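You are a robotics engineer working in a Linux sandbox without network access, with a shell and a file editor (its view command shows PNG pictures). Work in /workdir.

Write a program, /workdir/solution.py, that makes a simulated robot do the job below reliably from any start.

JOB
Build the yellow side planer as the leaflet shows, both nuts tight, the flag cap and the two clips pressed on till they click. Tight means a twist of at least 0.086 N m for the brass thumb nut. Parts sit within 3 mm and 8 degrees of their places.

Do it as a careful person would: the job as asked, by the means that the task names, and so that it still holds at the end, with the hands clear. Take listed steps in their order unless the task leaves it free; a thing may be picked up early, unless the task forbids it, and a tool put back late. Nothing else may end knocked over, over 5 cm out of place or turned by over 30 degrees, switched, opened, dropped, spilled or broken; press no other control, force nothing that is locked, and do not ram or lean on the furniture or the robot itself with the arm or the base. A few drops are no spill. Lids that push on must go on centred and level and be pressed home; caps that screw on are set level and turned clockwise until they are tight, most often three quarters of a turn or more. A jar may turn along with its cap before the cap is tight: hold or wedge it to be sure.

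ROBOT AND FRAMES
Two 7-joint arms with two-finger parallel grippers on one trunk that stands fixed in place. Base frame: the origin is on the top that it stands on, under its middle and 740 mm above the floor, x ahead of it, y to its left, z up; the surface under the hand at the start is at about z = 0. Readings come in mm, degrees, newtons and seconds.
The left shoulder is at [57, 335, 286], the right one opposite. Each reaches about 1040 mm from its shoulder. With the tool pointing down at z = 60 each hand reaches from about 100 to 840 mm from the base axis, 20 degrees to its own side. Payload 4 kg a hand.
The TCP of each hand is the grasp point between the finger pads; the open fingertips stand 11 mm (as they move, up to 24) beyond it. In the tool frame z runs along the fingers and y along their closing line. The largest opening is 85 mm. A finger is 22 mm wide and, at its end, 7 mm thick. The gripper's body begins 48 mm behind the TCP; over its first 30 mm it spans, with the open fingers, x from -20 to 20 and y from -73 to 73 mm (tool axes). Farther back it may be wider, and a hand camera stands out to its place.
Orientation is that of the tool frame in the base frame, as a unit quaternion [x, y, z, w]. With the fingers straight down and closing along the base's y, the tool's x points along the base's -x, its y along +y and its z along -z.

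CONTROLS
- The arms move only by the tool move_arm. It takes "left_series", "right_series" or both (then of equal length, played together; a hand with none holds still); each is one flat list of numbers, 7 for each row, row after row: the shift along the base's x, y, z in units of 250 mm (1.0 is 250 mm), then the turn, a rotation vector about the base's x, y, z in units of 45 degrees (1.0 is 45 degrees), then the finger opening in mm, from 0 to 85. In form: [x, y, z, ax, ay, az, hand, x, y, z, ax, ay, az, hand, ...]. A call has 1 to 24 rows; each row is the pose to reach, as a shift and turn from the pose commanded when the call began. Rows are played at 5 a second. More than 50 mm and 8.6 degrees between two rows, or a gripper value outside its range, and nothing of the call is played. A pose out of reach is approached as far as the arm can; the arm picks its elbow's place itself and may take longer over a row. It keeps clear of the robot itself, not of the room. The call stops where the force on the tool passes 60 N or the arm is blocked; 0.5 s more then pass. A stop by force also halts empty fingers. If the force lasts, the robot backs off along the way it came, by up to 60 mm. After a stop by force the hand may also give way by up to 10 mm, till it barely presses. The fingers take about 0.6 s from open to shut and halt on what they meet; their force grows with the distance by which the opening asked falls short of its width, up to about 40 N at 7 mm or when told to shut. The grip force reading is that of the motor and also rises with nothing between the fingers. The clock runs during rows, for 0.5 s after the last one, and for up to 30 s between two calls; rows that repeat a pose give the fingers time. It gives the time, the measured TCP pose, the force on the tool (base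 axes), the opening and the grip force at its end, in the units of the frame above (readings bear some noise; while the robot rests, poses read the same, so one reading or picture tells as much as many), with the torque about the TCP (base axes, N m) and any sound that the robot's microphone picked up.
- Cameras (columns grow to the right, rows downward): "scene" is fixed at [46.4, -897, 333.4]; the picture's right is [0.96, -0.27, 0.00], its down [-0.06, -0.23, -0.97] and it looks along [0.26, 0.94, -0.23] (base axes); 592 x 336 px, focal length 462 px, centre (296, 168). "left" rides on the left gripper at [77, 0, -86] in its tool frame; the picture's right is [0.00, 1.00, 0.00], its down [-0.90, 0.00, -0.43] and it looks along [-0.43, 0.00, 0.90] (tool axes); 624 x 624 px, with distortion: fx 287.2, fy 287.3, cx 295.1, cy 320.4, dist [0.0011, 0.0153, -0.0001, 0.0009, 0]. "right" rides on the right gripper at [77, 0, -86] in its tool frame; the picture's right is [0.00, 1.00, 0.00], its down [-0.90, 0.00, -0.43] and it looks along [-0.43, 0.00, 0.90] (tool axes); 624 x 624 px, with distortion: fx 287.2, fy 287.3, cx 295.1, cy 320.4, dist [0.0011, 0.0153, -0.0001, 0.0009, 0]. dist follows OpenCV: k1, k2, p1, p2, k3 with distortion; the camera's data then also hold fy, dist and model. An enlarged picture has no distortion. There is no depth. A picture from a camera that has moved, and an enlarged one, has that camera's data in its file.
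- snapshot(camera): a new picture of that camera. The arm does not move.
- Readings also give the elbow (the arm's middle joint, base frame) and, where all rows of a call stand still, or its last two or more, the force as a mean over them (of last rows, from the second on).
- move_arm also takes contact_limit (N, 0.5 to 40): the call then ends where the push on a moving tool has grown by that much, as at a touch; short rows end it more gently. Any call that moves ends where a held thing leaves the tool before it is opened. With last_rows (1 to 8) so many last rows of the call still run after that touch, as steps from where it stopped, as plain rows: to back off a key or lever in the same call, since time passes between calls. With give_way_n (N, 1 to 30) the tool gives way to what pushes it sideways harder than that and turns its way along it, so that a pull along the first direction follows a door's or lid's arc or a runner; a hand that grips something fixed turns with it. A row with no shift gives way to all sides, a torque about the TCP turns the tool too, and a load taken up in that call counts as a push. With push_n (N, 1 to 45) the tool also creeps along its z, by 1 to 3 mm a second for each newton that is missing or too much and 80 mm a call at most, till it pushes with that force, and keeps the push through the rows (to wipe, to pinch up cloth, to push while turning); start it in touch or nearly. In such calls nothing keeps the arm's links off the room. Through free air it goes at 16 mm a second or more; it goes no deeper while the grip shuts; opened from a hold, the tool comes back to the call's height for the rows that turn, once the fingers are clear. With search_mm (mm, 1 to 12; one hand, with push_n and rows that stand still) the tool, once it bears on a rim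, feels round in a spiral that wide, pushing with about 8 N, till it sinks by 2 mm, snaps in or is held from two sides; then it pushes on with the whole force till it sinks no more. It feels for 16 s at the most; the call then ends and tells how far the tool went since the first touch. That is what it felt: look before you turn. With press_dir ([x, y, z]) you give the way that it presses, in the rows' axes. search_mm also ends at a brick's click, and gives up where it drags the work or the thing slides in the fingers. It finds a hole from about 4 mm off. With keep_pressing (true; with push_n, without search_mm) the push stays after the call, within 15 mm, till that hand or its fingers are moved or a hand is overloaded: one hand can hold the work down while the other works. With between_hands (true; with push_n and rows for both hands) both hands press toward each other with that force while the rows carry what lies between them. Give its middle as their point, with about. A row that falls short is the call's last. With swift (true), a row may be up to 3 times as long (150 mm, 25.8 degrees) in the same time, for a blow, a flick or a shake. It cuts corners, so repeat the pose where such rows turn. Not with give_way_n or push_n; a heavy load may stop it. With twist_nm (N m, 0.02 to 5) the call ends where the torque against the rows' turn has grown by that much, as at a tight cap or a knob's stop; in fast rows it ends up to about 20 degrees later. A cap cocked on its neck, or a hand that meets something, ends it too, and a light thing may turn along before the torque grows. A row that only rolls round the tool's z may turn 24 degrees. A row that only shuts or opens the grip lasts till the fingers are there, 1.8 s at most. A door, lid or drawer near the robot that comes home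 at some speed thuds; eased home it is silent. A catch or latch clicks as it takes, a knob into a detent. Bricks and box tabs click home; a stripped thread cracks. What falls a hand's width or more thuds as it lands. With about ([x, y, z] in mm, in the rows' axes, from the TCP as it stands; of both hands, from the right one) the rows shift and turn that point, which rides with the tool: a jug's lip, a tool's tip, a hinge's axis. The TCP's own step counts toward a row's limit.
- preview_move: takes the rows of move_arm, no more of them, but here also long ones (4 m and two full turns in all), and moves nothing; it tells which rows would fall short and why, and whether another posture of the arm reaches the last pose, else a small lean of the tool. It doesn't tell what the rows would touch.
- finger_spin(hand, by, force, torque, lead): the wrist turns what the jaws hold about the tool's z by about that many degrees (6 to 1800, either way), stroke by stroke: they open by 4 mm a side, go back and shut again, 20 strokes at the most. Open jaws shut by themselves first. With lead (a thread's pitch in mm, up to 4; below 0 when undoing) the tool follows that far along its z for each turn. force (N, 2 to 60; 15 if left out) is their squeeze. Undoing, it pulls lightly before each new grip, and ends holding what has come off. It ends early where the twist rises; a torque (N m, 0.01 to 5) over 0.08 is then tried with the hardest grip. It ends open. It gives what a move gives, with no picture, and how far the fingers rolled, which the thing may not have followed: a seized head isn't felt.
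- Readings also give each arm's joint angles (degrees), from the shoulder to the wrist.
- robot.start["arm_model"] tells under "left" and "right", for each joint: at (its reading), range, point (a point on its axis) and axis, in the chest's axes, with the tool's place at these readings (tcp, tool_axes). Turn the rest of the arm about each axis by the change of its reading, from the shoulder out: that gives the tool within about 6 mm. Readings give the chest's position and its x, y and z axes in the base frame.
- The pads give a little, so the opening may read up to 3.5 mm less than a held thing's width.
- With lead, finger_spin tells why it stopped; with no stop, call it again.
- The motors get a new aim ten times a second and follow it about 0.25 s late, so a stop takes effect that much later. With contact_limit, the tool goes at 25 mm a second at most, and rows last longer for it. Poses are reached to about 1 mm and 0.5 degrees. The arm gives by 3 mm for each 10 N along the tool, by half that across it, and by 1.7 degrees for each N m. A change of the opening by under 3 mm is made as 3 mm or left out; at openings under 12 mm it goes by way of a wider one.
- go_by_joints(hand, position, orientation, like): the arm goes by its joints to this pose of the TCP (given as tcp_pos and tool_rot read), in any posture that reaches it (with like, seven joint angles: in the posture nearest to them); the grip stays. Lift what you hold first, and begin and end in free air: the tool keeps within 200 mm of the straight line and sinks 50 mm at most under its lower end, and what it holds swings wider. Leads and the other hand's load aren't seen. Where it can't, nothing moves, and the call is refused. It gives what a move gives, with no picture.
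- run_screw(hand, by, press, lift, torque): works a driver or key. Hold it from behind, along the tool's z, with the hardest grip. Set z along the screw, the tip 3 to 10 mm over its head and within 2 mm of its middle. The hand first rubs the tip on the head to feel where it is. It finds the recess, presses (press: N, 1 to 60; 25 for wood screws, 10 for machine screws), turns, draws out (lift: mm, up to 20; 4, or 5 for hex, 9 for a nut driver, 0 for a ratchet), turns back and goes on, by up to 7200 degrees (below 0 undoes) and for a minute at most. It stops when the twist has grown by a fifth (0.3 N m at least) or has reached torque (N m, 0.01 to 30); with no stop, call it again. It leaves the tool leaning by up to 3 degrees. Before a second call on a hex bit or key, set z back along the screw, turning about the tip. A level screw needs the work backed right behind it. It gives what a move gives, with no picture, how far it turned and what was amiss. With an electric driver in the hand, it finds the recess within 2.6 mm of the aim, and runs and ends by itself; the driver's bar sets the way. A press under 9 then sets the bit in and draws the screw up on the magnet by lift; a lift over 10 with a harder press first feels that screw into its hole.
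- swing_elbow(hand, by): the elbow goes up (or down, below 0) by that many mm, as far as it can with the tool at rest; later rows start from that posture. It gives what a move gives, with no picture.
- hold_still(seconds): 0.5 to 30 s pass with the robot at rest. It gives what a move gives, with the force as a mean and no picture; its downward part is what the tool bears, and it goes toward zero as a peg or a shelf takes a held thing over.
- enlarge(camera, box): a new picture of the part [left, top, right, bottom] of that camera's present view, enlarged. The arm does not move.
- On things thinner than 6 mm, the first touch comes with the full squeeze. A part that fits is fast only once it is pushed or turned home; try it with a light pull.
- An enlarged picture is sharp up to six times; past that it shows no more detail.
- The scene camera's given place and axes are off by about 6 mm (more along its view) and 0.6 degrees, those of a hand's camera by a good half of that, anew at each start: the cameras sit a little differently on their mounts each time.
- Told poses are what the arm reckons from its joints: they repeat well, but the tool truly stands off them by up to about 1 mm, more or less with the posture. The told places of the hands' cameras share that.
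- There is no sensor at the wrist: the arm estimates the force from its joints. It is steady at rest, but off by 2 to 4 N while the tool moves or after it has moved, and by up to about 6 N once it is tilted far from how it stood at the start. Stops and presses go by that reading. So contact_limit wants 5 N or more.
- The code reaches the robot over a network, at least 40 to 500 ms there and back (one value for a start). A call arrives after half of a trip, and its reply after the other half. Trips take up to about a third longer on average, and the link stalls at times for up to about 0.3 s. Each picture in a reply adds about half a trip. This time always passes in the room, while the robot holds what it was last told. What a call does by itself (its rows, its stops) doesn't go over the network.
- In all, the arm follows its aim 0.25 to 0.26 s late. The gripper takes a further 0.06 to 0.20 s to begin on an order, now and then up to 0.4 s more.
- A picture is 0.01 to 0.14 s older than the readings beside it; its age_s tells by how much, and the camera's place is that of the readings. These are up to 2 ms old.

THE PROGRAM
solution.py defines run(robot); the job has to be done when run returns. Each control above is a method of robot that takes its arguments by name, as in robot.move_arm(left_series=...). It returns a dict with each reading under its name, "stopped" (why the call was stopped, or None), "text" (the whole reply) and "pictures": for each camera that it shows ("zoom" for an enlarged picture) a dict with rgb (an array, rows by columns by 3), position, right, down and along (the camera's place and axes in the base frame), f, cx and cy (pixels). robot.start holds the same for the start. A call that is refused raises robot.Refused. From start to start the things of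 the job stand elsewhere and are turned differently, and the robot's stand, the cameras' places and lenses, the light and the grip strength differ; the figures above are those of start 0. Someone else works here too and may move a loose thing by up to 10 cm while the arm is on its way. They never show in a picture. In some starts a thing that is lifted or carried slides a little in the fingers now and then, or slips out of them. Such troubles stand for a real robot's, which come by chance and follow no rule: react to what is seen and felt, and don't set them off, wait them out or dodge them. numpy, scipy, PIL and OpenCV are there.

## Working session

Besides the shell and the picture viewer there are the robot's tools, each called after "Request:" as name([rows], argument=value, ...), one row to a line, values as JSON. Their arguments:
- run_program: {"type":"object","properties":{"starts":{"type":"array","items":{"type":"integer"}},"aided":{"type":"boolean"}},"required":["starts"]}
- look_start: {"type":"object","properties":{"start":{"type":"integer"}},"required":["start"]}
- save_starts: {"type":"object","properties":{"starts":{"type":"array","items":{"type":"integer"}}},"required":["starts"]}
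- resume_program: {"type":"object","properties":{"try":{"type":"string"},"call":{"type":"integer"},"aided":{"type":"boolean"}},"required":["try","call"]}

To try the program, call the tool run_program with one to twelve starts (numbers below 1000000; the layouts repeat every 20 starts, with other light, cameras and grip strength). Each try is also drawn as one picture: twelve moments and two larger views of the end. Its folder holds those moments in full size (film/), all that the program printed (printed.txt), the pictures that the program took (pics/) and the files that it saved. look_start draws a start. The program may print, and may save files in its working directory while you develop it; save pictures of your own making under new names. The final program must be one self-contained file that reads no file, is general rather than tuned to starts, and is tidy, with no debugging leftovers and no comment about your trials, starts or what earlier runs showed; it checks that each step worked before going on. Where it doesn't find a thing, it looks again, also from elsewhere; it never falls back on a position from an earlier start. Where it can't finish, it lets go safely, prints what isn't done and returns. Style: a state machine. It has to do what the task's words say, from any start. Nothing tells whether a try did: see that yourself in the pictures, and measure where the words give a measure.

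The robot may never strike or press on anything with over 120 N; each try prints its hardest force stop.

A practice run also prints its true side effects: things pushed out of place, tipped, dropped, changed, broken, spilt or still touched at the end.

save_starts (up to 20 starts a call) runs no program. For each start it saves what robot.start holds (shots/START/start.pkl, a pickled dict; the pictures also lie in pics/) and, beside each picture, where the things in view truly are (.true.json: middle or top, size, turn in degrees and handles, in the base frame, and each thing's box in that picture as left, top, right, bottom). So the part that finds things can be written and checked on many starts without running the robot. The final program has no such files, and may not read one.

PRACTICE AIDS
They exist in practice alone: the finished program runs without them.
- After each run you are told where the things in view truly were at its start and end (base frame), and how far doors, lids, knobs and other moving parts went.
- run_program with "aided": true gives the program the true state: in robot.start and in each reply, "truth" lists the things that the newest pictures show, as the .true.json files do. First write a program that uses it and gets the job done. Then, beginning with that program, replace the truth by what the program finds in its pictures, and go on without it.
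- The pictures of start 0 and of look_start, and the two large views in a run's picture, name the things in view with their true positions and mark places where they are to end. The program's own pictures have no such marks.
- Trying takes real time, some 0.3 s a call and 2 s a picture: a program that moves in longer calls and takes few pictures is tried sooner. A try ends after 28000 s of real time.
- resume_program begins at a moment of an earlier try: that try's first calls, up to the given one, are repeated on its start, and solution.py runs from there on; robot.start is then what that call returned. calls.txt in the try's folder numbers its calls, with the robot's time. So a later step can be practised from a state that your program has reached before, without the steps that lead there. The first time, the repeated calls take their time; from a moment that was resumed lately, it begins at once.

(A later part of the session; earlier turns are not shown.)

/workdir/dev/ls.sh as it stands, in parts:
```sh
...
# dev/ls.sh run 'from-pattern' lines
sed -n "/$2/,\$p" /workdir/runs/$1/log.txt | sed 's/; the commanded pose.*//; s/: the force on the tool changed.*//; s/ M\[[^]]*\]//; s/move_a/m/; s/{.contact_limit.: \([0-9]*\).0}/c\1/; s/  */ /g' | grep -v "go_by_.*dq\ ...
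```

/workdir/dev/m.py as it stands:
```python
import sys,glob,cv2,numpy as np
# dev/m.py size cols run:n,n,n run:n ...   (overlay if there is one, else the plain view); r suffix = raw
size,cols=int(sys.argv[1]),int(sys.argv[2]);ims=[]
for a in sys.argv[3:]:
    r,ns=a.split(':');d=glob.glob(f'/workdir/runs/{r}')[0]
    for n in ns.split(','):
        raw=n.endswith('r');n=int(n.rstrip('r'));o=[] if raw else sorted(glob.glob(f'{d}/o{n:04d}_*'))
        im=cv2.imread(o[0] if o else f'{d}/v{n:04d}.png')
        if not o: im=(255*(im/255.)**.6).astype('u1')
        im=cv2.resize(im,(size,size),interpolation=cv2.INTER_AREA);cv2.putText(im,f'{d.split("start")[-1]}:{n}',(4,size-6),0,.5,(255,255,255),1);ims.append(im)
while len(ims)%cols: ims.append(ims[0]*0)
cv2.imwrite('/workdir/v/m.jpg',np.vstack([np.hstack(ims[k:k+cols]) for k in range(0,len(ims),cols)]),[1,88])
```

```bash
cd /workdir && cat src/e_kinds.py
```

```text
# ---------------------------------------------------------------- how each kind of part lies, is held and goes on

UPRIGHT, ON_SIDE, UPSIDE_DOWN = np.eye(4), turn(EY, 90), turn(EY, 180)
ROUND = 24
ALL_ROUND, ACROSS_X, ACROSS_Y = range(0, 360, 360 // ROUND), (90, 270), (0, 180)
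TILTS = [base + tilt for base in (0, 90, 180, 270) for tilt in (-30, -20, -10, 0, 10, 20, 30, 37, 45, 53)]
ASIDES = (0, -5, 5)


@dataclass(eq=False)
class Pinch:
    """A place at which to hold a part. With no yaw and no tilt the tool points down its z and closes along its y."""
    place: np.ndarray
    yaws: tuple
    width: float
    insets: tuple           # how far behind the fingertips the place may lie, the best first
    tilts: tuple = tuple(TILTS)
    asides: tuple = (0,)    # how far off the pads' middle line it may lie
    cost: float = 0.0


@dataclass(eq=False)
class Grip:
    tool: np.ndarray        # the tool's pose in the part's frame, once the part is held
    taking: np.ndarray      # and while the fingers shut: they turn the part by the difference
    width: float
    cost: float = 0.0


@dataclass(eq=False)
class Kind:
    name: str
    shape: Shape
    colour: str
    pinches: list
    rests: list                     # the turns in which it lies on a top, the usual one first
    symmetry: int = 1               # in how many turns about its z it looks the same
    reversible: bool = False        # whether it looks the same upside down
    bored: bool = False             # whether a dark hole in its underside tells its ends apart
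    gentle: bool = False            # whether more than a touch would swing it in the fingers
    engages: float = 10.0           # how far above its seat it meets what guides it
    drops: float = 0.0              # from how far above its seat it may be let go
    overshoot: float = 2.5          # how far past its seat it is aimed, to be sure of a touch
    squeeze: float = 18.0           # by how much the opening asked falls short of its width
    steepest: float = 62.0          # how far the tool may lean as it is set in place
    tips: tuple = (0,)              # how far off upright it may be let go, to tip onto its foot
    painted: Shape = None           # the part of it that has its colour
    balance: np.ndarray = None      # its centre of weight

    def __post_init__(self):
        self.painted = self.painted or self.shape
        self.balance = self.shape.skin().mean(axis=0) if self.balance is None else self.balance

    @property
    def soft(self):
        return self.squeeze < 10

    @property
    def plain(self):
        """Its colour, if it has that all over."""
        return self.colour if self.painted is self.shape else None

    def askew(self, T):
        return min(angle_between(T[2, :3], rest[2, :3]) for rest in self.rests) > 4

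    def usual(self, T):
        """Of the poses in which the part looks as it does in that one, one that is close to a rest."""
        if self.symmetry == ROUND and abs(T[2, 2]) < 0.9:
            return T @ turn(EZ, np.degrees(np.arctan2(-T[2, 1], -T[2, 0])))
        alike = [T @ turn(EZ, 360 * k / self.symmetry) for k in range(self.symmetry)]
        alike += [T @ shift(*2 * self.shape.middle) @ UPSIDE_DOWN] if self.reversible else []
        return max(alike, key=lambda A: min(0.9, max(A[2, :3] @ rest[2, :3] for rest in self.rests)))

    def height(self, T, seat):
        """How far the part at that pose is above its seat; a raised corner of its body counts, too."""
        corners = self.shape.solids[0].corners
        return max(T[2, 3] - seat[2, 3], (apply(T, corners) - apply(seat, corners))[:, 2].max() - 1)

    def grips(self, T, cramped=False):
        """The grips from above for the part at that pose; for a cramped place also skew ones, and at the pads' edges."""
        skews = [(0, 0, 0), (18, 0, 0), (-18, 0, 0), (0, 0, 20), (0, 0, -20)] if cramped else [(0, 0, 0)]
        for pinch in self.pinches:
            rolling = pinch.yaws is ALL_ROUND and abs(T[2, 2]) < 0.9        # a shallow grip would let it roll out
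            for yaw, tilt, skew in itertools.product(pinch.yaws, pinch.tilts, skews):
                if skew[2] and pinch.yaws is ALL_ROUND and not rolling:
                    continue
                square = pinch.place @ turn(EZ, yaw) @ turn(EY, 180 + tilt)
                skewed = square @ pose(rotation(skew))
                up = T[2, :3] @ skewed[:3, :3]
                if up[0] < -0.45 or abs(up[1]) > 0.45 or up[2] > -0.57:
                    continue
                for inset, aside in itertools.product(pinch.insets, ASIDES + (-8, 8) if cramped else pinch.asides):
                    back = shift(aside, 0, inset - fingertip(pinch.width - 2))
                    cost = pinch.cost + (abs(inset - pinch.insets[0]) + abs(aside)) / 8 + any(skew) + (rolling and inset < 3)
                    yield Grip(square @ back, skewed @ back, pinch.width, cost)


def foam_kind(name, length):
    places, tilts = (0, -10, 10) if length < 60 else (0,), TILTS[1:8]
    pinches = [Pinch(shift(0, y, 14), ACROSS_X, 49, (3, 6, 9), tilts, cost=abs(y) / 25) for y in places]
    if length < 60:
        pinches += [Pinch(shift(x, 0, 14), ACROSS_Y, 49, (3, 6, 9), tilts, cost=abs(x) / 25) for x in places]
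    else:
        pinches += [Pinch(shift(0, y, 14), ACROSS_X, 49, (6, 9), tilts, cost=2.5) for y in (-25, 25)]
    return Kind(name, foam_shape(length), "white", pinches, [UPRIGHT], 4 if length < 60 else 2,
                gentle=True, drops=6, overshoot=0, squeeze=9, painted=Shape([box((-24, 24), (0.5 - length / 2, length / 2 - 0.5), (17, 18))]))


def bracket_kind(name, post, height):
    place = shift(0, post, min(height - 8, 30))
    return Kind(name, bracket_shape(post, height), "black",
                [Pinch(place, ACROSS_X, 12, (7, 4)), Pinch(place, ACROSS_Y, 12, (7, 4), cost=1.0)],
                [UPRIGHT, ON_SIDE, turn(EY, -90), turn(EX, -90)], engages=16, drops=2, steepest=35)


def endwise(length, insets):
    return Pinch(shift(z=length / 2) @ turn(EX, 90), ACROSS_Y, length, insets, cost=2.0)


def clip_kind(colour):
    pinches = [Pinch(shift(z=16), ACROSS_Y, 15, (4, 2, 7)), Pinch(shift(z=26), ACROSS_X, 14, (4, 2, 7), cost=0.7),
               Pinch(shift(z=21), ACROSS_Y, 14.6, (4, 2), cost=1.0), Pinch(shift(z=7), ACROSS_Y, 16, (4, 2), cost=1.5),
               Pinch(shift(z=6), ACROSS_X, 16, (4, 2), cost=2.0), Pinch(shift(z=28), ACROSS_X, 14, (12,), (0,)), endwise(42, (4, 2))]
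    return Kind(f"{colour} clip", clip_shape(), colour, pinches, [ON_SIDE, UPRIGHT, turn(EX, 90)], 2, engages=9.5)


SLUG = Kind("slug", slug_shape(), "grey",
            [Pinch(shift(z=14), ALL_ROUND, 15, (3, 6), asides=ASIDES), Pinch(shift(z=9), ALL_ROUND, 15, (5, 3), cost=0.5),
             endwise(18, (4, 2))], [UPRIGHT, ON_SIDE], ROUND, reversible=True, gentle=True, drops=6, tips=(0, 16))
LONG_FOAM, SHORT_FOAM = foam_kind("long foam float", 114), foam_kind("short foam float", 49)
COVER = Kind("cover", cover_shape(), "yellow", [Pinch(shift(-30, -8, 21), ACROSS_X, 10, (6,), (0, 15))], [UPRIGHT],
             engages=29, drops=18, steepest=20)
TOW_ARM, TAIL_BRACKET = bracket_kind("tow arm", 38, 49.5), bracket_kind("tail bracket", 36, 21.2)
NUT = Kind("thumb nut", nut_shape(), "brass", [Pinch(shift(z=7), ALL_ROUND, 17.5, (4.5, 2.5), asides=ASIDES), endwise(12.5, (5, 3))],
           [UPRIGHT, UPSIDE_DOWN, ON_SIDE], ROUND, bored=True, steepest=3, tips=(0, 16, 32))
FLAG = Kind("flag", flag_shape(), "orange", [Pinch(shift(z=5), ACROSS_Y, 16, (3.5, 2), range(-15, 31, 15))], [UPRIGHT],
            engages=18, drops=3, steepest=20, painted=Shape(flag_shape().solids[2:]), balance=np.array([20, -1, 3]))
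CAP = Kind("flag cap", cap_shape(), "black", [Pinch(shift(z=5.5), ALL_ROUND, 13.5, (4, 2), asides=ASIDES), endwise(12, (4, 2))],
           [UPRIGHT, UPSIDE_DOWN, ON_SIDE], ROUND, bored=True, steepest=20, tips=(0, 16, 32))
RED_CLIP, BLUE_CLIP = clip_kind("red"), clip_kind("blue")
HULL = Kind("hull", hull_shape(), "yellow", [], [UPRIGHT])
PARTS = [COVER, LONG_FOAM, SHORT_FOAM, FLAG, RED_CLIP, BLUE_CLIP, NUT, TOW_ARM, TAIL_BRACKET, SLUG, CAP]

DECK = 26.6                         # the cover's top, in the hull's frame
POCKET_FLOOR = HALF_THICKNESS - POCKET_DEPTH
IN_JIG = {HULL: footed(HULL.shape, 0), COVER: footed(COVER.shape, HALF_THICKNESS - DECK)}


@dataclass(eq=False)
class Step:
    kind: Kind
    seat: np.ndarray        # in the hull's frame
    way: str = "set"        # "set", "screw" or "press"

    @property
    def leeway(self):
        """A part that gets this close above its seat has found it."""
        return {"set": 2.8, "screw": 7.6, "press": 5.0}[self.way]


STEPS = [Step(SLUG, shift(x, y, POCKET_FLOOR + 1)) for x, y in SLUG_HOLES] + [
    Step(LONG_FOAM, shift(13, np.mean(POCKETS[0]), POCKET_FLOOR)),
    Step(SHORT_FOAM, shift(13, np.mean(POCKETS[1]), POCKET_FLOOR)),
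    Step(COVER, shift(z=DECK - HALF_THICKNESS)),
    Step(TOW_ARM, shift(*STUDS[0], DECK)),
    Step(TAIL_BRACKET, shift(*STUDS[1], DECK)),
    Step(NUT, shift(*STUDS[0], DECK + 6), "screw"),
    Step(NUT, shift(*STUDS[1], DECK + 6), "screw"),
    Step(FLAG, shift(*PIVOT, DECK)),
    Step(CAP, shift(*PIVOT, DECK + 9.3), "press"),
    Step(RED_CLIP, shift(STUDS[0][0], STUDS[0][1] + 38, DECK + 49.5), "press"),
    Step(BLUE_CLIP, shift(STUDS[1][0], STUDS[1][1] + 36, DECK + 21.2), "press")]
```

```bash
cd /workdir && python3 dev/m.py 500 3 032_start132:0 2>/dev/null; python3 dev/m.py 520 3 033_start132:592r,607r,611r,634r,670r && ls -la v/m.jpg; grep -h "== blue clip" runs/*_start{32,52,72,92}/log.txt | cut -c1-200; cat src/f_world.py
```

```text
-rw-r--r-- 1 agent agent 127618 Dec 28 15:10 v/m.jpg
== blue clip[ 142.3 -378.6    7.6] up[-1.  0. -0.] r c7.5 lean 37/37 w42/54 g4.2 VIA [389.5 107.   25.9] up[-1.  0.  0.] skew 7s
== blue clip[399.9 125.1  25.9] up[-1.  0.  0.] l c3.6 lean 37/53 w15/27 g0.2   1s
== blue clip[401.2 125.5  25.8] up[-1.  0. -0.] l c3.6 lean 37/53 w15/27 g0.2   1s


# ---------------------------------------------------------------- what stands where

class Pillar(Solid):
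    """A solid with all that lies under it: a hand that is clear of it can come straight down."""

    def __init__(self, corners, rounding=0.0):
        corners = np.asarray(corners, float)
        super().__init__(np.vstack([corners, corners * (1, 1, 0) - 60 * EZ]), rounding)
        self.low, self.high = self.corners.min(axis=0) - rounding, self.corners.max(axis=0) + rounding


class Thing:
    def __init__(self, kind, T):
        self.kind = kind
        self.pose = T
        self.pillars = [Pillar(apply(T, solid.corners), solid.rounding) for solid in kind.shape.solids]

    @property
    def middle(self):
        return apply(self.pose, self.kind.shape.middle)

    @property
    def skin(self):
        return apply(self.pose, self.kind.shape.skin())


ROOMY = 4.0     # more spare room than this is not worth having


def spare_room(pillars, points, needs):
    """By how much the tightest of the points has more room than it needs."""
    reach = np.max(needs) + ROOMY
    low, high = points.min(axis=0) - reach, points.max(axis=0) + reach
    spare = min(ROOMY, float((points[:, 2] - needs).min()))
    for pillar in pillars:
        if (pillar.low < high).all() and (pillar.high > low).all():
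            near = np.flatnonzero(points[:, 2] < pillar.high[2] + reach)
            near = near[((points[near] > pillar.low - reach) & (points[near] < pillar.high + reach)).all(axis=1)]
            if len(near):
                spare = min(spare, float((pillar.gap(points[near]) - needs[near]).min()))
    return spare


def hand_room(pillars, tool, opening):
    points, needs = hand_probes(round(opening))
    return spare_room(pillars, apply(tool, points), needs)


BOARD = Shape([box((-120, 180), (-380, 380), (-BOARD_TOP, 0))])         # in the hull's frame, as are the next two
BLOCKS = Shape([box((-58, -46), (-20, 20), (-1, 9)), box((46, 58), (-20, 20), (-1, 9)), box((-20, 20), (-139, -127), (-1, 9)),
                box((-4, 4), (110, 118), (-1, 9)), box((55, 75), (-216, -186), (-1, 8)), box((59, 73), (-309, -301), (-1, 8))])
LEAFLET = Shape([Solid([(x, y, z - BOARD_TOP) for x, z in ((192, 0), (390, 272), (420, 272)) for y in (-270, 260)])])


def on_board(hull):
    return levelled(raised(hull, BOARD_TOP - hull[2, 3]))


class World:
    """The board, the hull in its jig, the parts that are on it, and the loose ones."""

    def __init__(self):
        self.board = self.hull = None
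        self.bench = []
        self.clutter = []           # pillars for what is no part of the job
        self.loose = []
        self.seats = {}             # for each step that is done, its part's pose in the hull's frame
        self.built = {}

    def set_board(self, hull):
        """Lays out the board, the jig and the leaflet around the hull."""
        self.board = hull
        self.bench = [Pillar(apply(hull, solid.corners)) for solid in BOARD.solids + BLOCKS.solids + LEAFLET.solids]
        self.set_hull(hull)

    def in_jig(self, hull):
        gap = step_between(self.board, hull)
        return np.hypot(*gap[:2]) < 5 and abs(gap[5]) < 2.5

    def set_hull(self, T):
        """The board has moved along with a hull that is farther off than its jig allows."""
        if not self.in_jig(T):
            self.set_board(T)
        self.hull = Thing(HULL, T)
        self.built = {step: Thing(step.kind, T @ seat) for step, seat in self.seats.items()}

    def build_in(self, step, T):
        self.seats[step] = inv(self.hull.pose) @ T
        self.built[step] = Thing(step.kind, T)

    def take_out(self, step):
        del self.seats[step], self.built[step]

    @property
    def todo(self):
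        return [step for step in STEPS if step not in self.seats]

    def seat(self, step, near=None):
        """Where the step's part is to end; of the turns in which it looks the same, the one nearest to a pose."""
        seats = [self.hull.pose @ step.seat @ turn(EZ, 360 * k / step.kind.symmetry) for k in range(step.kind.symmetry)]
        return seats[0] if near is None else max(seats, key=lambda T: T[:3, 0] @ near[:3, 0])

    def is_on(self, step, thing):
        """Whether a loose thing has found the step's seat, fastened or not."""
        seat = self.seat(step, thing.pose)
        gap = step_between(seat, thing.pose)
        return bool(thing.kind is step.kind and np.hypot(*gap[:2]) < 3 and np.linalg.norm(gap[3:]) < 9
                    and -3 < thing.kind.height(thing.pose, seat) < step.leeway)

    @contextlib.contextmanager
    def supposing(self, thing, moved):
        """The world as it would be with a loose thing moved."""
        loose = self.loose
        self.loose = [moved if t is thing else t for t in loose]
        try:
            yield
        finally:
            self.loose = loose

    def things(self, without=None):
        return [thing for thing in [self.hull, *self.built.values(), *self.loose] if thing not in (without, None)]

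    def screens(self, without=None):
        """The things as they hide others, lowered a little so that they leave what stands on them in view."""
        board = [] if self.board is None else [(BOARD, self.board), (LEAFLET, self.board)]
        return [(shape, raised(T, -1.2)) for shape, T in board + [(t.kind.shape, t.pose) for t in self.things(without)]]

    def pillars(self, without=None):
        return self.bench + self.clutter + [p for thing in self.things(without) for p in thing.pillars]


class Relief:
    """The heights of all that a part can lie on, in cells of a millimetre, with some play at each edge."""

    CORNER = np.array([0, -700])
    SIZE = np.array([750, 1400])

    def __init__(self, world=None, without=None):
        heights = np.full(self.SIZE[::-1], 0 if world else BOARD_TOP, np.float32)
        tops = []
        if world:
            bearers = world.bench[:-1] + [p for t in world.things(without) for p in t.pillars]
            tops = [(p.high[2], p.high[2], p.corners) for p in bearers]
            hollows = [flat(rectangle((-12, 38), ends), 0) for ends in POCKETS] + [ring(x, y, 0, 9) for x, y in SLUG_HOLES]
            rim, floor = world.hull.pillars[0].high[2] + 0.1, world.hull.pose[2, 3] + POCKET_FLOOR
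            tops += [(rim, floor, apply(world.hull.pose, hollow)) for hollow in hollows]
        for _, height, corners in sorted(tops, key=lambda top: top[0]):
            outline = cv2.convexHull(np.round((corners[:, :2] - self.CORNER) * 8).astype(np.int32))
            cv2.fillConvexPoly(heights, outline, float(height), shift=3)
        play = cv2.getStructuringElement(cv2.MORPH_ELLIPSE, (5, 5))
        self.low, self.high = cv2.erode(heights, play), cv2.dilate(heights, play)

    def under(self, points, level):
        """The heights under the points; close to an edge, whichever is nearest to the level."""
        cells = np.clip(np.round(points[..., :2] - self.CORNER).astype(int), 0, self.SIZE - 1)
        return np.clip(level, self.low[cells[..., 1], cells[..., 0]], self.high[cells[..., 1], cells[..., 0]])

    def levels(self, point, radius):
        """The heights that take up some room around a point."""
        around = np.vstack([ring(*point, radius * share) for share in (0.1, 0.4, 0.7, 1.0)])
        heights, counts = np.unique(np.round(self.under(around, 0.0)), return_counts=True)
        return heights[np.argsort(-counts)[:3]]

    def settle(self, kind, T, level):
        """The pose in which a part comes to rest if it sinks and tips, its weight staying over the same spot."""
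        centre = apply(T, kind.balance)
        skin = apply(T, kind.shape.skin(max(2.5, kind.shape.size / 40))) - centre
        rot = np.eye(3)
        for step in (8, 8, 8, 8, 4, 4, 2, 1, 0.5):
            tries = np.array([rot] + [rotation(axis) @ rot for axis in ring(0, 0, 0, step, 8)])
            points = skin @ tries.transpose(0, 2, 1)
            heights = (self.under(points + centre, level) - points[..., 2]).max(axis=1)
            best = np.argmin(heights + 0.012 * step * (np.arange(9) > 0))
            rot = tries[best]
        return pose(rot, np.r_[centre[:2], heights[best]]) @ shift(*-centre) @ Tgrep: runs/*_start32/log.txt: No such file or directory
```

View /workdir/v/m.jpg

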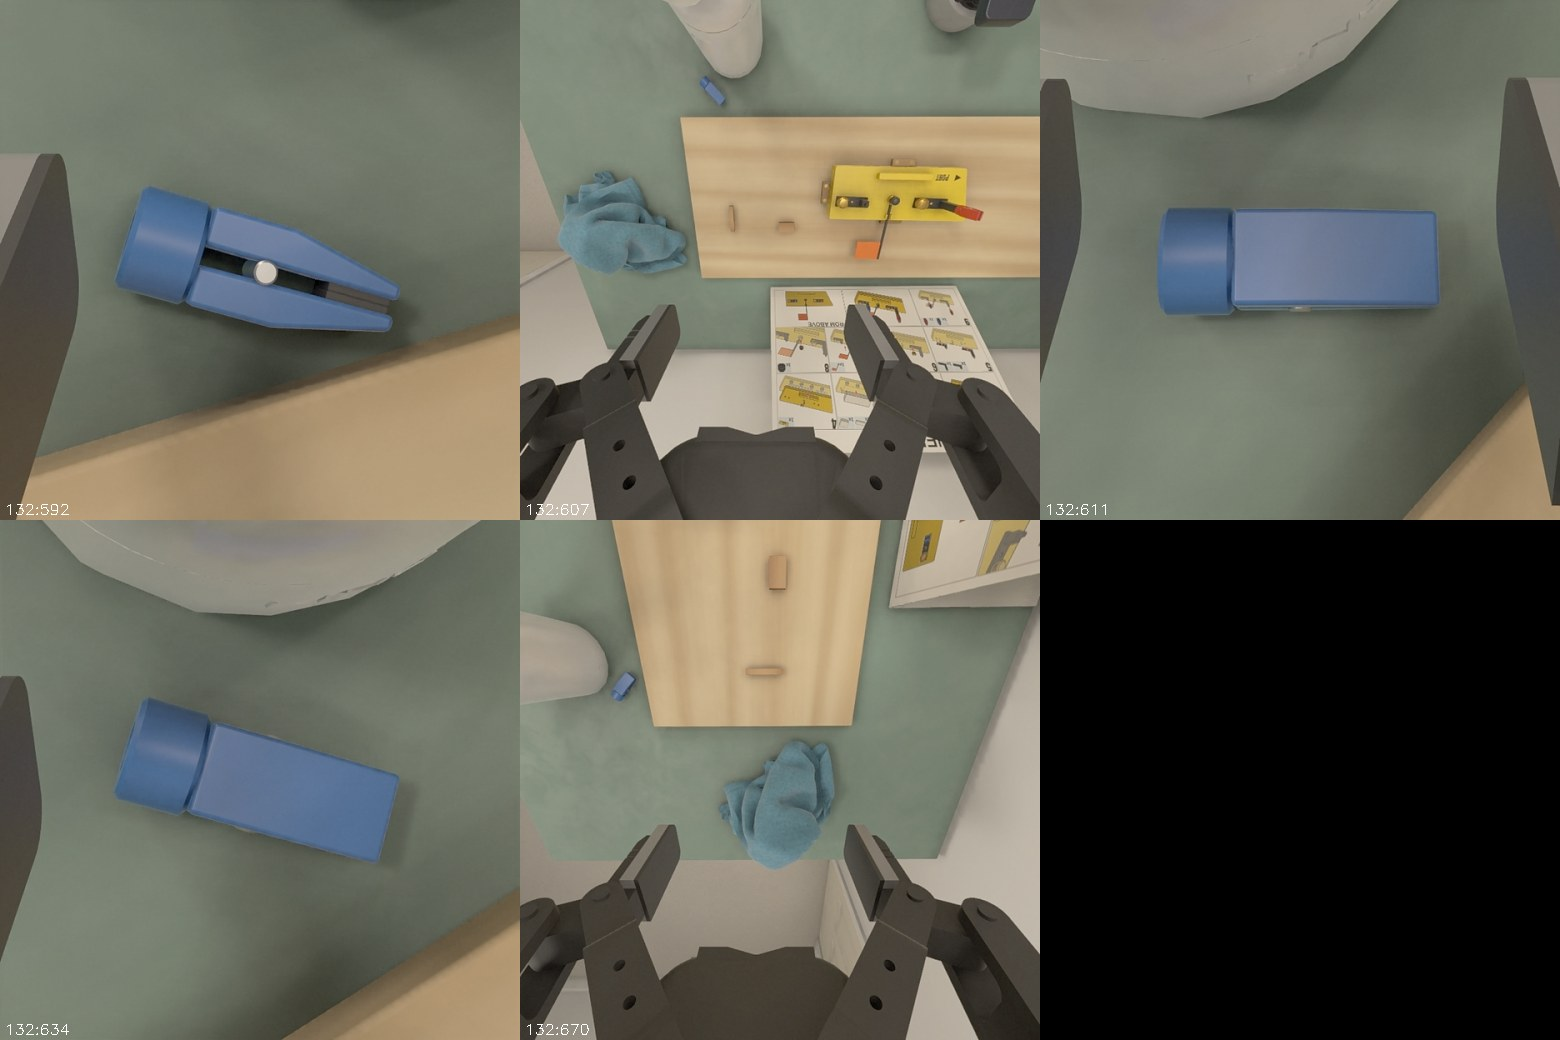

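```bash
cd /workdir && sed -n 615,800p runs/033_start132/log.txt | sed 's/; the commanded pose.*//; s/: the force on the tool changed.*//; s/ M\[[^]]*\]//; s/move_a/m/; s/{.contact_limit.: \([0-9]*\).0}/c\1/; s/  */ /g' | grep -v "go_by_.*dq\[[^]]*\] *$\| m[0-9]* [lr] p.*g[0-9.]* *$" | cut -c1-170 | head -110
```

```text
== red clip[ 216.9 -253.7 25.3] up[-1. 0. -0.] l c1.2 lean 8/10 w15/27 g0.2 VIA [400.5 145.5 25.9] up[-1. 0. 0.] 1s
[APPROACH #460 t1264]
 confirm#464 red clip[ 216.6 -252.8 25.4] up[-1. 0. -0.] s0.91 f0.96 v1.00 w2.31 d[-0.4 0.9 0.1 -0.1 0.1 0.3]
[GRASP #464 t1274]
 #466 t1277 m9 l c10 p[ 217.1 -244.7 49.2] F[-0.8 -0.7 0.7] w27.6 g0.0 
 feel#466 free d[ 0.1 0. -0.1 0.3 -0.1 0. ] F[-0.8 -0.7 0.7]
[CARRY #468 t1280]
 inhand#469 d[-0.2 0.2 -0. 0.1 -0.2 0.4] s0.94 n186 w16.0 0.1s
 #470 t1282 m22 l p[ 313.8 -150.9 115.1] F[-1.6 -1.6 -1.1] w0.0 g31.5 stopped in row 8 (left hand): the held thing left the tool
CARRY: the left arm was stopped: stopped in row 8 (left hand): the held thing left the tool
[RECOVER #470 t1282]
[SURVEY #471 t1283]
 base#475 d[-0.2 -0.8 0.2 0.1 -0. -0.1] s0.87/0.87 n399
 id#481 red clip[ 326.5 -210.1 25.5] up[ 0. 1. -0.] s0.94 f0.99 v1.00 w2.24 0.5s
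 surveyed; missing {} clutter 1
[CHOOSE #481 t1320]
== red clip[ 326.5 -210.1 25.5] up[ 0. 1. -0.] r c3.1 lean 2/0 w16/28 g2.0 VIA [410.9 142.7 25.9] up[0. 1. 0.] 2s
[APPROACH #481 t1320]
 confirm#484 red clip[ 325.7 -209. 25.5] up[ 0. 1. -0.] s0.94 f0.97 v1.00 w2.35 d[-0.8 1. 0.1 -0. 0. -0.2]
[GRASP #484 t1331]
 #486 t1335 m9 r c10 p[ 334.1 -197.8 47.5] F[-0.1 -1. -0.2] w27.6 g0.1 
 feel#486 free d[-0.5 0.2 -0.4 0.1 0.1 0.1] F[-0.1 -1. -0.2]
[CARRY #488 t1337]
 inhand#489 d[ 0. 0.1 -0.1 0. 0.5 -0.3] s0.96 n158 w15.2 0.1s
[SET_ASIDE #490 t1342]
 inhand#491 d[ 0. -0. -0.1 0. 0.1 -0. ] s0.97 n158 w15.2 0.1s
 #493 t1345 m3 r c6 p[408.2 137.7 47.2] F[-1.2 -1. 3.9] w15.2 g38.9 
 feel#493 free d[ 0.3 0.2 2.5 0.2 -0.1 -0.1] F[-1.2 -1. 3.9]
[CHOOSE #495 t1347]
== red clip[400.5 124.6 26. ] up[0. 1. 0.] r c5.1 lean 45/45 w14/38 g0.9 6s
[APPROACH #495 t1347]
 confirm#499 red clip[399.6 123.5 25.8] up[-0. 1. -0.] s0.95 f0.99 v1.00 w2.41 d[-0.9 -1.1 -0.2 0.1 -0. 0.1]
[CHOOSE #499 t1361]
== red clip[399.6 123.5 25.8] up[-0. 1. -0.] l c1.8 lean 0/0 w14/26 g0.7 VIA [418.6 135. 25.9] up[0. 1. 0.] 2s
[APPROACH #499 t1361]
 confirm#504 red clip[400.2 123.8 25.8] up[-0. 1. -0.] s0.95 f0.99 v1.00 w2.35 d[ 0.7 0.3 0.1 0.1 -0.1 -0.4]
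[GRASP #504 t1379]
 #506 t1383 m9 l c10 p[398.1 119. 47.1] F[-0.7 -0.6 1.4] w26.4 g0.1 
 feel#506 free d[ 0.5 -0.6 -0.5 0.2 -0. -0. ] F[-0.7 -0.6 1.4]
[CARRY #508 t1385]
 inhand#509 d[-0.1 0. -0.4 0. -1. 0.2] s0.98 n97 w14.0 0.1s
[SET_ASIDE #510 t1388]
 inhand#511 d[-0.1 -0. -0. -0. -0.3 -0. ] s0.98 n95 w14.0 0.1s
 #513 t1390 m3 l c6 p[395.9 121.6 47.4] F[-0.6 -0.5 2.3] w14.0 g38.7 stopped in row 3 (left hand)
 feel#513 hit d[-0.3 -0.7 2.5 0.2 0.1 0. ] F[-0.6 -0.5 2.3]
[CHOOSE #515 t1392]
== red clip[400.5 124.6 26. ] up[0. 1. 0.] l c4.2 lean 30/60 w14/26 g0.9 0s
[APPROACH #515 t1392]
 confirm#519 red clip[399.7 123.3 25.7] up[ 0. 1. -0.] s0.91 f0.99 v1.00 w2.34 d[-0.9 -1.2 -0.2 0.1 -0.2 0.2]
[GRASP #519 t1408]
 #521 t1411 m9 l c10 p[385.7 115.7 46.7] F[ 0.5 -0.7 0.9] w25.6 g0.0 
 feel#521 free d[ 0.1 0.3 0.2 0. -0.1 0.1] F[ 0.5 -0.7 0.9]
[CARRY #523 t1414]
 inhand#524 d[-0.1 0. 0.3 0.2 1.4 -0.1] s0.96 n126 w14.0 0.1s
[SET_ASIDE #526 t1422]
 inhand#527 d[-0. 0. 0. 0.1 0.3 -0. ] s0.96 n128 w14.0 0.1s
 #529 t1424 m3 l c6 p[401. 140.1 47.7] F[-2.7 0. 6.2] w14.0 g38.5 
 feel#529 free d[ 0.2 -0.2 1.7 -0.1 0. -0.1] F[-2.7 0. 6.2]
[CHOOSE #531 t1427]
== red clip[400.5 124.6 26. ] up[0. 1. 0.] l c4.1 lean 30/60 w14/26 g0.9 0s
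[APPROACH #531 t1427]
 confirm#533 red clip[401.3 124.9 25.7] up[-0. 1. -0.] s0.93 f0.98 v1.00 w2.37 d[ 0.7 0.3 -0.2 -0.2 -0.1 -0.3]
[GRASP #533 t1428]
 #535 t1432 m9 l c10 p[400.9 141. 46.7] F[-1.1 -0.8 0.6] w26.0 g0.0 
 feel#535 free d[-0.4 -0.4 0.2 0.2 0.4 0. ] F[-1.1 -0.8 0.6]
[CARRY #537 t1434]
 inhand#538 d[-0. 0.1 0.3 -0. 1.4 0. ] s0.96 n125 w14.0 0.1s
[SET_ASIDE #539 t1436]
 inhand#540 d[ 0. 0. -0. -0. 0.3 0. ] s0.96 n125 w14.0 0.1s
 #542 t1438 m3 l c6 p[402.2 140.1 47.2] F[-2.5 -2.2 4.7] w14.0 g38.5 
 feel#542 free d[ 0.8 -0.5 1.7 -0.2 0.2 -0.2] F[-2.5 -2.2 4.7]
[CHOOSE #544 t1440]
== red clip[401.3 124.9 25.7] up[-0. 1. -0.] l c6.4 lean 45/45 w16/40 g2.2 12s
[APPROACH #544 t1440]
 confirm#546 red clip[401.9 124.8 25.5] up[-0. 1. -0.] s0.95 f0.99 v1.00 w2.44 d[ 0.5 -0.1 -0.1 -0.1 -0.1 -0.2]
[CHOOSE #546 t1454]
== red clip[401.9 124.8 25.5] up[-0. 1. -0.] l c1.8 lean 0/0 w14/26 g0.7 VIA [400.5 103.8 25.9] up[0. 1. 0.] 1s
[APPROACH #546 t1454]
 confirm#551 red clip[401.6 124. 25.6] up[-0. 1. -0.] s0.96 f0.99 v1.00 w2.40 d[-0.4 -0.8 0.1 -0.1 0. -0.2]
[GRASP #551 t1474]
 #553 t1478 m9 l c10 p[401.7 129.3 47.9] F[-1. 1.2 1.3] w26.0 g0.0 
 feel#553 free d[ 0.1 -0.2 0.4 0.3 0.2 0.1] F[-1. 1.2 1.3]
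[CARRY #555 t1481]
 inhand#556 d[ 0.2 0. -0.3 0. -1.2 0.1] s0.98 n97 w14.0 0.1s
[SET_ASIDE #557 t1482]
 inhand#558 d[-0. -0. 1.9 0.3 1.6 -0.1] s0.98 n96 w14.0 0.8s
 #560 t1485 m3 l c6 p[400.6 129.4 49.5] F[-1.8 -1.2 2.4] w14.0 g39.0 stopped in row 3 (left hand)
 feel#560 hit d[ 0.2 -0.3 2.2 0. -0.3 0.1] F[-1.8 -1.2 2.4]
[CHOOSE #562 t1488]
== red clip[400.5 124.6 26. ] up[0. 1. 0.] l c6.3 lean 45/45 w16/40 g2.2 13s
[APPROACH #562 t1488]
 confirm#566 red clip[400.5 125.4 25.7] up[-0. 1. -0.] s0.92 f0.99 v1.00 w2.37 d[ 0.1 0.8 -0.2 -0.1 -0.1 0.1]
[GRASP #566 t1517]
 #568 t1520 m9 l c10 p[400.8 126. 42.7] F[-1.7 1.3 2.9] w39.6 g0.1 
 feel#568 free d[ 0.3 -0.5 -0.3 -0. 0.1 0.2] F[-1.7 1.3 2.9]
[CARRY #570 t1523]
 inhand#571 d[-0.1 0.1 0.4 0.3 1.1 -0.4] s0.96 n157 w15.2 0.1s
[INSERT #573 t1532]
 base#574 d[-0.2 -0.3 -1. -0.1 0.1 -0.1] s0.97/0.97 n175
 inhand#575 d[-0. -0. -0. 0.1 0. -0.1] s0.94 n160 w15.2 0.1s
 #577 t1536 m6 l c8 p[295. 13.1 117.7] F[-0.2 -0.7 0.3] w15.2 g39.3 stopped in row 6 (left hand)
 feel#577 hit d[ 0.2 -1.1 4.5 0.1 -0.2 0. ] F[-0.2 -0.7 0.3]
 inhand#578 d[-0. -0. 0. 0. 0. -0.] s0.95 n162 w15.2 0.1s
 lower#578 ok h2.1 e0
[PRESS #578 t1536]
 #582 t1541 m3 l p[295.1 12.6 116.3] F[-1.9 -1.1 19.9] w15.2 g38.3 heard: snap
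```

```bash
cd /workdir && cat src/i_eyes.py
```

```text
# ---------------------------------------------------------------- getting about, and looking for things

class Crew:
    """Moves empty hands about: one arm works while the other stays out of its way."""

    def __init__(self, planner, riser):
        self.planner = planner
        self.riser = riser          # a slack planner: the way straight up is the safest that there is

    def rise(self, arm):
        top = self.riser.above(arm, arm.joints, arm.aim)[0]
        if top is not arm.aim:
            with contextlib.suppress(Shortfall):
                arm.move(top, step=40)

    def park(self, arm):
        joints = parked(arm)
        if np.abs(arm.joints - joints).max() > 10:
            self.rise(arm)
            arm.go_by_joints(arm.chain.forward(joints)[0], joints)

    def travel(self, arm, tool, joints):
        """Takes the hand, by way of a point high above it, to a pose with those joints."""
        for other in self.planner.arms:
            if other is not arm:
                self.park(other)
        top, joints = self.riser.above(arm, joints, tool)
        self.rise(arm)
        if not self.planner.passable(arm, arm.joints, joints):
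            self.park(arm)
        arm.go_by_joints(top, joints)

    def hover(self, arm, tool):
        """Takes the open hand to a pose in free air. Tells whether the arm reaches it."""
        joints = next(self.planner.postures(arm, tool, self.planner.world.pillars()), None)
        if joints is not None:
            self.travel(arm, tool, joints)
            if np.linalg.norm(step_between(arm.aim, tool)) > 1 or arm.opening < 85:
                arm.opening = 85.0
                arm.move(tool, tool)
        return joints is not None


LOOKOUTS = [(0, looking_down(285, 150, 394)), (1, looking_down(285, -280, 394)),
            (0, looking_down(400, 330, 394)), (1, looking_down(400, -450, 394)),
            (0, looking_down(370, 0, 250)), (1, looking_down(370, -150, 250)),
            (0, looking_down(330, 60, 350, -90)), (1, looking_down(330, -190, 350, 90)),
            (0, looking_down(330, 330, 300, 90)), (1, looking_down(330, -420, 300, -90))]
WORK_AREA = Shape([box((30, 680), (-650, 540), (0, 1))])
PART_HEIGHT = 22.0
JIG_PLAY = [(0, 0, 0), (2.5, 0, 0), (-2.5, 0, 0), (0, 3, 0), (0, -3, 0), (0, 0, 1.5), (0, 0, -1.5), (0, 6, 0), (0, -6, 0)]


def blobs(view, likeness, least, most):
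    """The outlines, at a part's usual height, of the patches with an area (square mm) in that range; the largest first."""
    found = []
    for contour in cv2.findContours(np.uint8(likeness > 0.5), cv2.RETR_EXTERNAL, cv2.CHAIN_APPROX_NONE)[0]:
        outline = view.at_height(contour[:, 0], PART_HEIGHT)
        area = (cv2.contourArea(contour) + len(contour) / 2) * view.pixel_size(outline.mean(axis=0)) ** 2
        if least < area < most:
            found.append((area, outline))
    return [outline for _, outline in sorted(found, key=lambda blob: -blob[0])]


def is_central(view, point):
    return abs(view.project(point)[0][0] - view.centre[0]) < 0.7 * view.f


def shows(view, free, thing):
    """Whether a wide view shows the thing's hue all over its place."""
    mask = view.mask(thing.kind.painted, thing.pose)
    return is_central(view, thing.middle) and mask.any() and free[mask].all() and view.likeness(thing.kind.colour)[mask].mean() > 0.6


class Eyes:
    """Finds the hull and the parts with the hands' cameras, and keeps the world up to date."""

    def __init__(self, crew):
        self.crew = crew
        self.arms, self.world = crew.planner.arms, crew.planner.world
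        self.doubts = []            # things that a close look did not bear out
        self.worths = {}            # of the sightings by which things are known
        trunk = [(arm.chain.shoulder[:2], 54, 330) for arm in self.arms] + [((0, 0), 85, 200)]
        self.trunk = Shape([lathe([(radius, 0), (radius, top)], *at, 12) for at, radius, top in trunk])

    def look(self, arm, points=None, border=6.0, without=None):
        view = arm.look(points, border)
        view.screens += [(self.trunk, np.eye(4))] + self.world.screens(without)
        return view

    def lookouts(self):
        """Takes the arms in turn to the lookouts; yields the arm that stands at one."""
        for side, tool in LOOKOUTS:
            if self.crew.hover(self.arms[side], tool):
                yield self.arms[side]

    def identify(self, arm, outline, kinds, relief, guesses=()):
        """The best sighting for a blob, from an enlarged picture of it."""
        near = (outline.min(axis=0) + outline.max(axis=0)) / 2
        reach = np.linalg.norm(outline - near, axis=1).max() / 2 + 6
        size = max(kind.shape.size for kind in kinds)
        view = self.look(arm, outline, 12 + max(0.0, size - 2 * reach) * (0.6 if kinds[0] is not FLAG else 1.1))
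        guesses = [guess for guess in guesses if guess.kind in kinds and np.linalg.norm(guess.middle - near) < size + 20]
        return Patch(view, kinds, near, reach).recognise(relief, guesses)

    def find_hull(self):
        for arm in self.lookouts():
            view = arm.look()
            for outline in blobs(view, view.likeness(HULL.colour), 12000, 40000):
                sighting = self.identify(arm, outline, [HULL], Relief())
                if sighting.support > 0.7 and sighting.seen > 0.9:
                    return sighting.thing.pose
        raise Setback("the hull is not to be seen")

    def calibrate(self, arm):
        """Finds where the arm's camera sits, by its own fingers and the level hull. Returns the hull's pose as this arm tells it."""
        hull = self.world.hull.pose
        tool = looking_down(*hull[:2, 3], 150)
        if not self.crew.hover(arm, tool):
            raise Setback(f"the {arm.name} arm does not reach over the hull")
        hand = hand_shape(round(arm.width, 1))
        seen = arm.look(np.vstack([self.world.hull.skin] + [apply(tool, solid.corners) for solid in hand.solids[:2]]), 10)
        mount = arm.mount
        for reach in (6.0, 1.5, 1.0):
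            fingers = fit_shape(hand, np.eye(4), [View(seen.picture, mount)], (8, 8, 8, 0.01, 0.01, 0.5), reach)
            mount = inv(fingers.pose) @ mount
            view = View(seen.picture, seen.tool @ mount, seen.screens)
            fit = fit_shape(HULL.shape, hull, [view], (8, 8, 8, 1, 1, 1), reach)
            hull = fit.pose
            if reach > 1:
                mount = pose(seen.tool[:3, :3].T @ swing(hull[:3, 2], EZ) @ view.camera[:3, :3], mount[:3, 3])
        if min(fingers.support, fit.support) < 0.5:
            raise Setback(f"the {arm.name} camera shows its fingers or the hull too poorly")
        arm.mount = mount
        return levelled(hull)

    def survey(self):
        """Looks for all the parts that are still needed, from one lookout after another until none is missing.

        Faint sightings count only where no lookout gives a better one.
        """
        world = self.world
        remembered = [thing for thing in world.loose if not self.doubted(thing)]
        world.loose, faint = [], []
        for count, arm in enumerate(self.lookouts()):
            if not count:
                self.check_board(arm)
            view = arm.look()
            view.screens += [(self.trunk, np.eye(4)), (LEAFLET, world.board)]
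            free = view.mask(WORK_AREA, np.eye(4)) & ~covered(view, view.screens, 6)
            if count < 2:
                arm.wood = view.wood = np.median(view.tones[free & view.mask(BOARD, world.board)], axis=0)
                self.find_clutter(view, keep=count > 0)
                world.loose += [thing for thing in remembered if self.is_wanted(thing) and shows(view, free, thing)]
            for kinds in dict.fromkeys(tuple(look_alikes(kind)) for kind in PARTS):
                faint += self.sweep(arm, view, free, kinds, thorough=count >= 2)
            if count and not self.unfound():
                break
        for sighting in sorted(faint, key=lambda sighting: 0.4 * self.doubted(sighting.thing) - sighting.worth):
            if self.is_wanted(sighting.thing) and (sighting.sure or sighting.thing.kind is world.todo[0].kind):
                world.loose.append(sighting.thing)

    def check_board(self, arm):
        with contextlib.suppress(Setback):
            hull = on_board(self.locate(arm))
            if not self.world.in_jig(hull):
                self.world.set_board(hull)

    def doubted(self, thing):
        return sum(other.kind is thing.kind and np.linalg.norm(other.middle - thing.middle) < 10 for other in self.doubts)

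    def unfound(self):
        """How many parts of each kind are still needed and not known to lie anywhere."""
        world = self.world
        return collections.Counter(step.kind for step in world.todo) - collections.Counter(thing.kind for thing in world.loose)

    def has_room(self, thing):
        """Whether the thing lies on the table, where no known one does."""
        overlaps = [(other.kind.shape.gap(apply(inv(other.pose), thing.skin)) < 1).mean() for other in self.world.loose]
        return max(overlaps, default=0) < 0.3 and WORK_AREA.gap(thing.middle[None] * (1, 1, 0))[0] < 1

    def is_wanted(self, thing):
        return thing.kind in self.unfound() and self.has_room(thing)

    def find_clutter(self, view, keep):
        """Takes what is large and teal for a heap of cloth."""
        teal = cv2.GaussianBlur(view.colours["teal"], (0, 0), 2) * ~covered(view, view.screens, 0)
        heaps = [view.at_height(view.project(outline)[0], 10) for outline in blobs(view, teal, 4000, 150000)]
        self.world.clutter = (self.world.clutter if keep else []) + [
            Pillar(np.vstack([heap[::8] + 25 * EZ, (heap[::8] + heap.mean(axis=0)) / 2 + 120 * EZ])) for heap in heaps]

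    def sweep(self, arm, view, free, kinds, thorough):
        """Adds to the world what lies in the blobs of one hue that nothing known explains. Returns the faint sightings."""
        world, colour, faint, passed = self.world, kinds[0].colour, [], []
        sizes = [kind.painted.size for kind in kinds]
        guesses = [Thing(step.kind, raised(world.seat(step), by)) for step in world.todo
                   if step.kind is world.todo[0].kind for by in (0, step.kind.engages / 2)]
        see_through = colour != "yellow" and (thorough or colour != "brass")        # shade on yellow looks like brass
        while len(passed) < 6 and any(kind in self.unfound() for kind in kinds):
            known = [(t.kind.shape, t.pose) for t in world.things() if not (see_through and t.kind.colour == "yellow")]
            likeness = view.likeness(colour) * (free & ~covered(view, known, 2.5))
            fresh = [outline for outline in blobs(view, likeness, 0.1 * min(sizes) ** 2, 2.5 * max(sizes) ** 2)
                     if (thorough or is_central(view, outline.mean(axis=0)))
                     and all(np.linalg.norm(outline.mean(axis=0) - point) > 6 for point in passed)]
            if not fresh:
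                break
            sighting = self.identify(arm, fresh[0], kinds, Relief(world), guesses)
            if not self.adopt(sighting):
                passed.append(fresh[0].mean(axis=0))
                faint += [sighting] if sighting.likely else []
        return faint

    def adopt(self, sighting):
        """Takes a firm sighting into the world, if need be in place of a much poorer one of its kind. Tells whether it did."""
        thing, loose = sighting.thing, self.world.loose
        if not sighting.firm or self.doubted(thing) or not self.has_room(thing):
            return False
        if thing.kind not in self.unfound():
            poorer = [other for other in loose if other.kind is thing.kind and self.worths.get(other, np.inf) < sighting.worth - 0.2]
            if not poorer:
                return False
            loose.remove(min(poorer, key=self.worths.get))
        loose.append(thing)
        self.worths[thing] = sighting.worth
        return True

    def confirm(self, arm, thing):
        """The loose thing as a close look shows it, or None. Where one view leaves doubt, a second one is taken."""
        def patch():
            return Patch(self.look(arm, thing.skin, 18, thing), [thing.kind], apply(thing.pose, thing.kind.painted.middle), reach=10)

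        first, stand = patch(), arm.aim
        sighting = first.recognise(Relief(self.world, without=thing), [thing])
        doubt = sighting.support < 0.62 or thing.kind.askew(sighting.thing.pose) or self.doubted(thing)
        if doubt and sighting.fill > 0.3 and self.step_aside(arm, thing):
            pair = Pair([first, patch()], sighting.thing)
            arm.move(stand)
            sighting = pair.recognise([thing.pose, sighting.thing.pose])
        return sighting.thing if sighting.likely else None

    def step_aside(self, arm, thing):
        """Shifts the hand to where it sees the thing from another side. Tells whether there was room for that."""
        def merit(tool):
            view = View(arm.lens, tool @ arm.mount, [(hand_shape(round(arm.width, 1)), tool)] + self.world.screens(thing))
            parallax = angle_between(view.eye - thing.middle, (arm.tool @ arm.mount)[:3, 3] - thing.middle)
            return view.sees(thing.skin).mean() * min(parallax, 22)

        pillars = self.world.pillars()
        for tool in sorted((shift(*offset) @ arm.aim for offset in ring(0, 0, 15, 65, 8)), key=merit, reverse=True)[:5]:
            poses = line(arm.aim, tool, 25, 5)
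            clear = all(hand_room(pillars, raised(T, -10), arm.opening) > 3 for T in poses)
            if clear and self.crew.planner.glide(arm, arm.joints, poses, pillars) is not None:
                arm.follow(poses + [tool])
                return True
        return False

    def in_hand(self, arm, kind, held):
        """The fit of a held part in the tool's frame. It may have slid down the pads, or swung between them."""
        shape = kind.shape.squashed(held[1, :3], arm.width) if kind.soft else kind.shape
        view = self.look(arm, apply(arm.tool @ held, shape.skin()), 9)
        hanging = view.tool @ pose(swing(EZ, view.tool[2, :3] * (-1, 0, -1)))
        view, start = view.within(hanging), inv(hanging) @ view.tool @ held
        fit = fit_shape(shape, start, [view], (0.6, 0.4, 0.6, 0.7, 1.5, 0.7), 1.5)
        if fit.support < 0.8 or np.linalg.norm(step_between(start, fit.pose) / (1, 1, 1, 3, 3, 3)) > 1.2:
            pinch, by = apply(view.tool, (0, 0, fingertip(arm.width) - 5)), min(12.0, 500 / shape.size)
            starts = [shift(*pinch + (0, 0, down)) @ turn(EY, by * k) @ shift(*-pinch) @ start
                      for down in (0, 5) for k in (0, -1, 1, -2, 2, -3, 3)]
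            fits = [fit] + [fit_shape(shape, T, [view], (1.5, 0.5, 5, 1.5, 10, 1.5), 3.5) for T in starts]
            moved = [np.linalg.norm(apply(f.pose, shape.skin()) - apply(start, shape.skin()), axis=1).mean() for f in fits]
            fit = fits[np.argmax([f.support - 0.025 * min(by, 4.0) for f, by in zip(fits, moved)])]
        return Fit(inv(view.tool) @ fit.pose, fit.support, fit.count)

    def base(self, arm, screens=()):
        """The hull's pose as this arm tells it from where it stands. The world follows it."""
        hull = self.locate(arm, screens)
        self.world.set_hull(on_board(hull))
        return hull

    def locate(self, arm, screens=()):
        """Measures the hull's pose, by the cover once that is on. Where it is not in its place, it is looked for around that."""
        world = self.world
        thing = next((thing for thing in world.built.values() if thing.kind is COVER), world.hull)

        def look(points):
            view = arm.look(points)
            view.screens += [(t.kind.shape, t.pose) for t in world.things(thing) if t is not world.hull] + list(screens)
            return view

        def fit_near(T):
            view, fits = look(apply(T, thing.kind.shape.skin())), []
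            view.screens.append((BLOCKS, world.board if T is thing.pose else raised(T, BOARD_TOP - T[2, 3])))
            for x, y, yaw in JIG_PLAY:
                fits.append(fit_shape(IN_JIG[thing.kind], nudged(T, np.r_[x, y, 0, 0, 0, yaw]), [view], (2.5, 2.5, 1.5, 0.3, 0.3, 1), 2.5))
                if fits[0].support > 0.93:
                    break
            return max(fits, key=lambda fit: fit.support + 0.02 * (fit is fits[0]))

        fit = fit_near(thing.pose)
        if fit.support < 0.78:
            patch = Patch(look(None), [thing.kind], thing.middle, reach=120)
            ways = [patch.align(thing.kind, thing.pose @ turn(EZ, yaw)) for yaw in range(-20, 21, 2)]
            guess = patch.judge(thing.kind, max(ways, key=lambda way: way[0])[1], 1.0).thing.pose
            fit = max(fit, fit_near(guess), key=lambda fit: fit.support)
        if fit.support < 0.6 or fit.count < 50:
            raise Setback("the hull is not seen where it was")
        return fit.pose @ inv(thing.pose) @ world.hull.pose

    def near_seat(self, arm, kind, seat, built=None):
        """The part as it is seen on its seat or, unless it was built in before, caught just above it; or None."""
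        view = self.look(arm, apply(seat, kind.shape.skin()), 12, built)
        fit = fit_shape(kind.shape, seat, [view], (1.0, 1.0, 1.5, 2, 2, 2) if built else (0.7, 0.7, 3, 2, 2, 2), 2.5)
        if fit.support < 0.88 and kind.drops and not built:
            tilt, middle = min(25.0, 400 / kind.shape.size), shift(*apply(seat, kind.shape.middle))
            starts = [nudged(middle, np.r_[EZ * kind.engages / 2, axis]) @ inv(middle) @ seat
                      for axis in [np.zeros(3), *ring(0, 0, 0, tilt, 6), *ring(0, 0, 0, 2 * tilt, 10)]]
            rival = max((fit_shape(kind.shape, T, [view], (3, 3, 2, tilt / 2, tilt / 2, 2), 3.0) for T in starts), key=lambda f: f.support)
            fit = rival if rival.support > fit.support + 0.03 else fit
        return Thing(kind, fit.pose) if fit.support > 0.65 else None


def is_home(thing, seat):
    """Whether a part that was seen near its seat is on it."""
    if thing is None:
        return False
    gap = step_between(seat, thing.pose)
    return max(*np.abs(gap[:3]), thing.kind.height(thing.pose, seat)) < 3.5 and np.linalg.norm(gap[3:]) < 9
```

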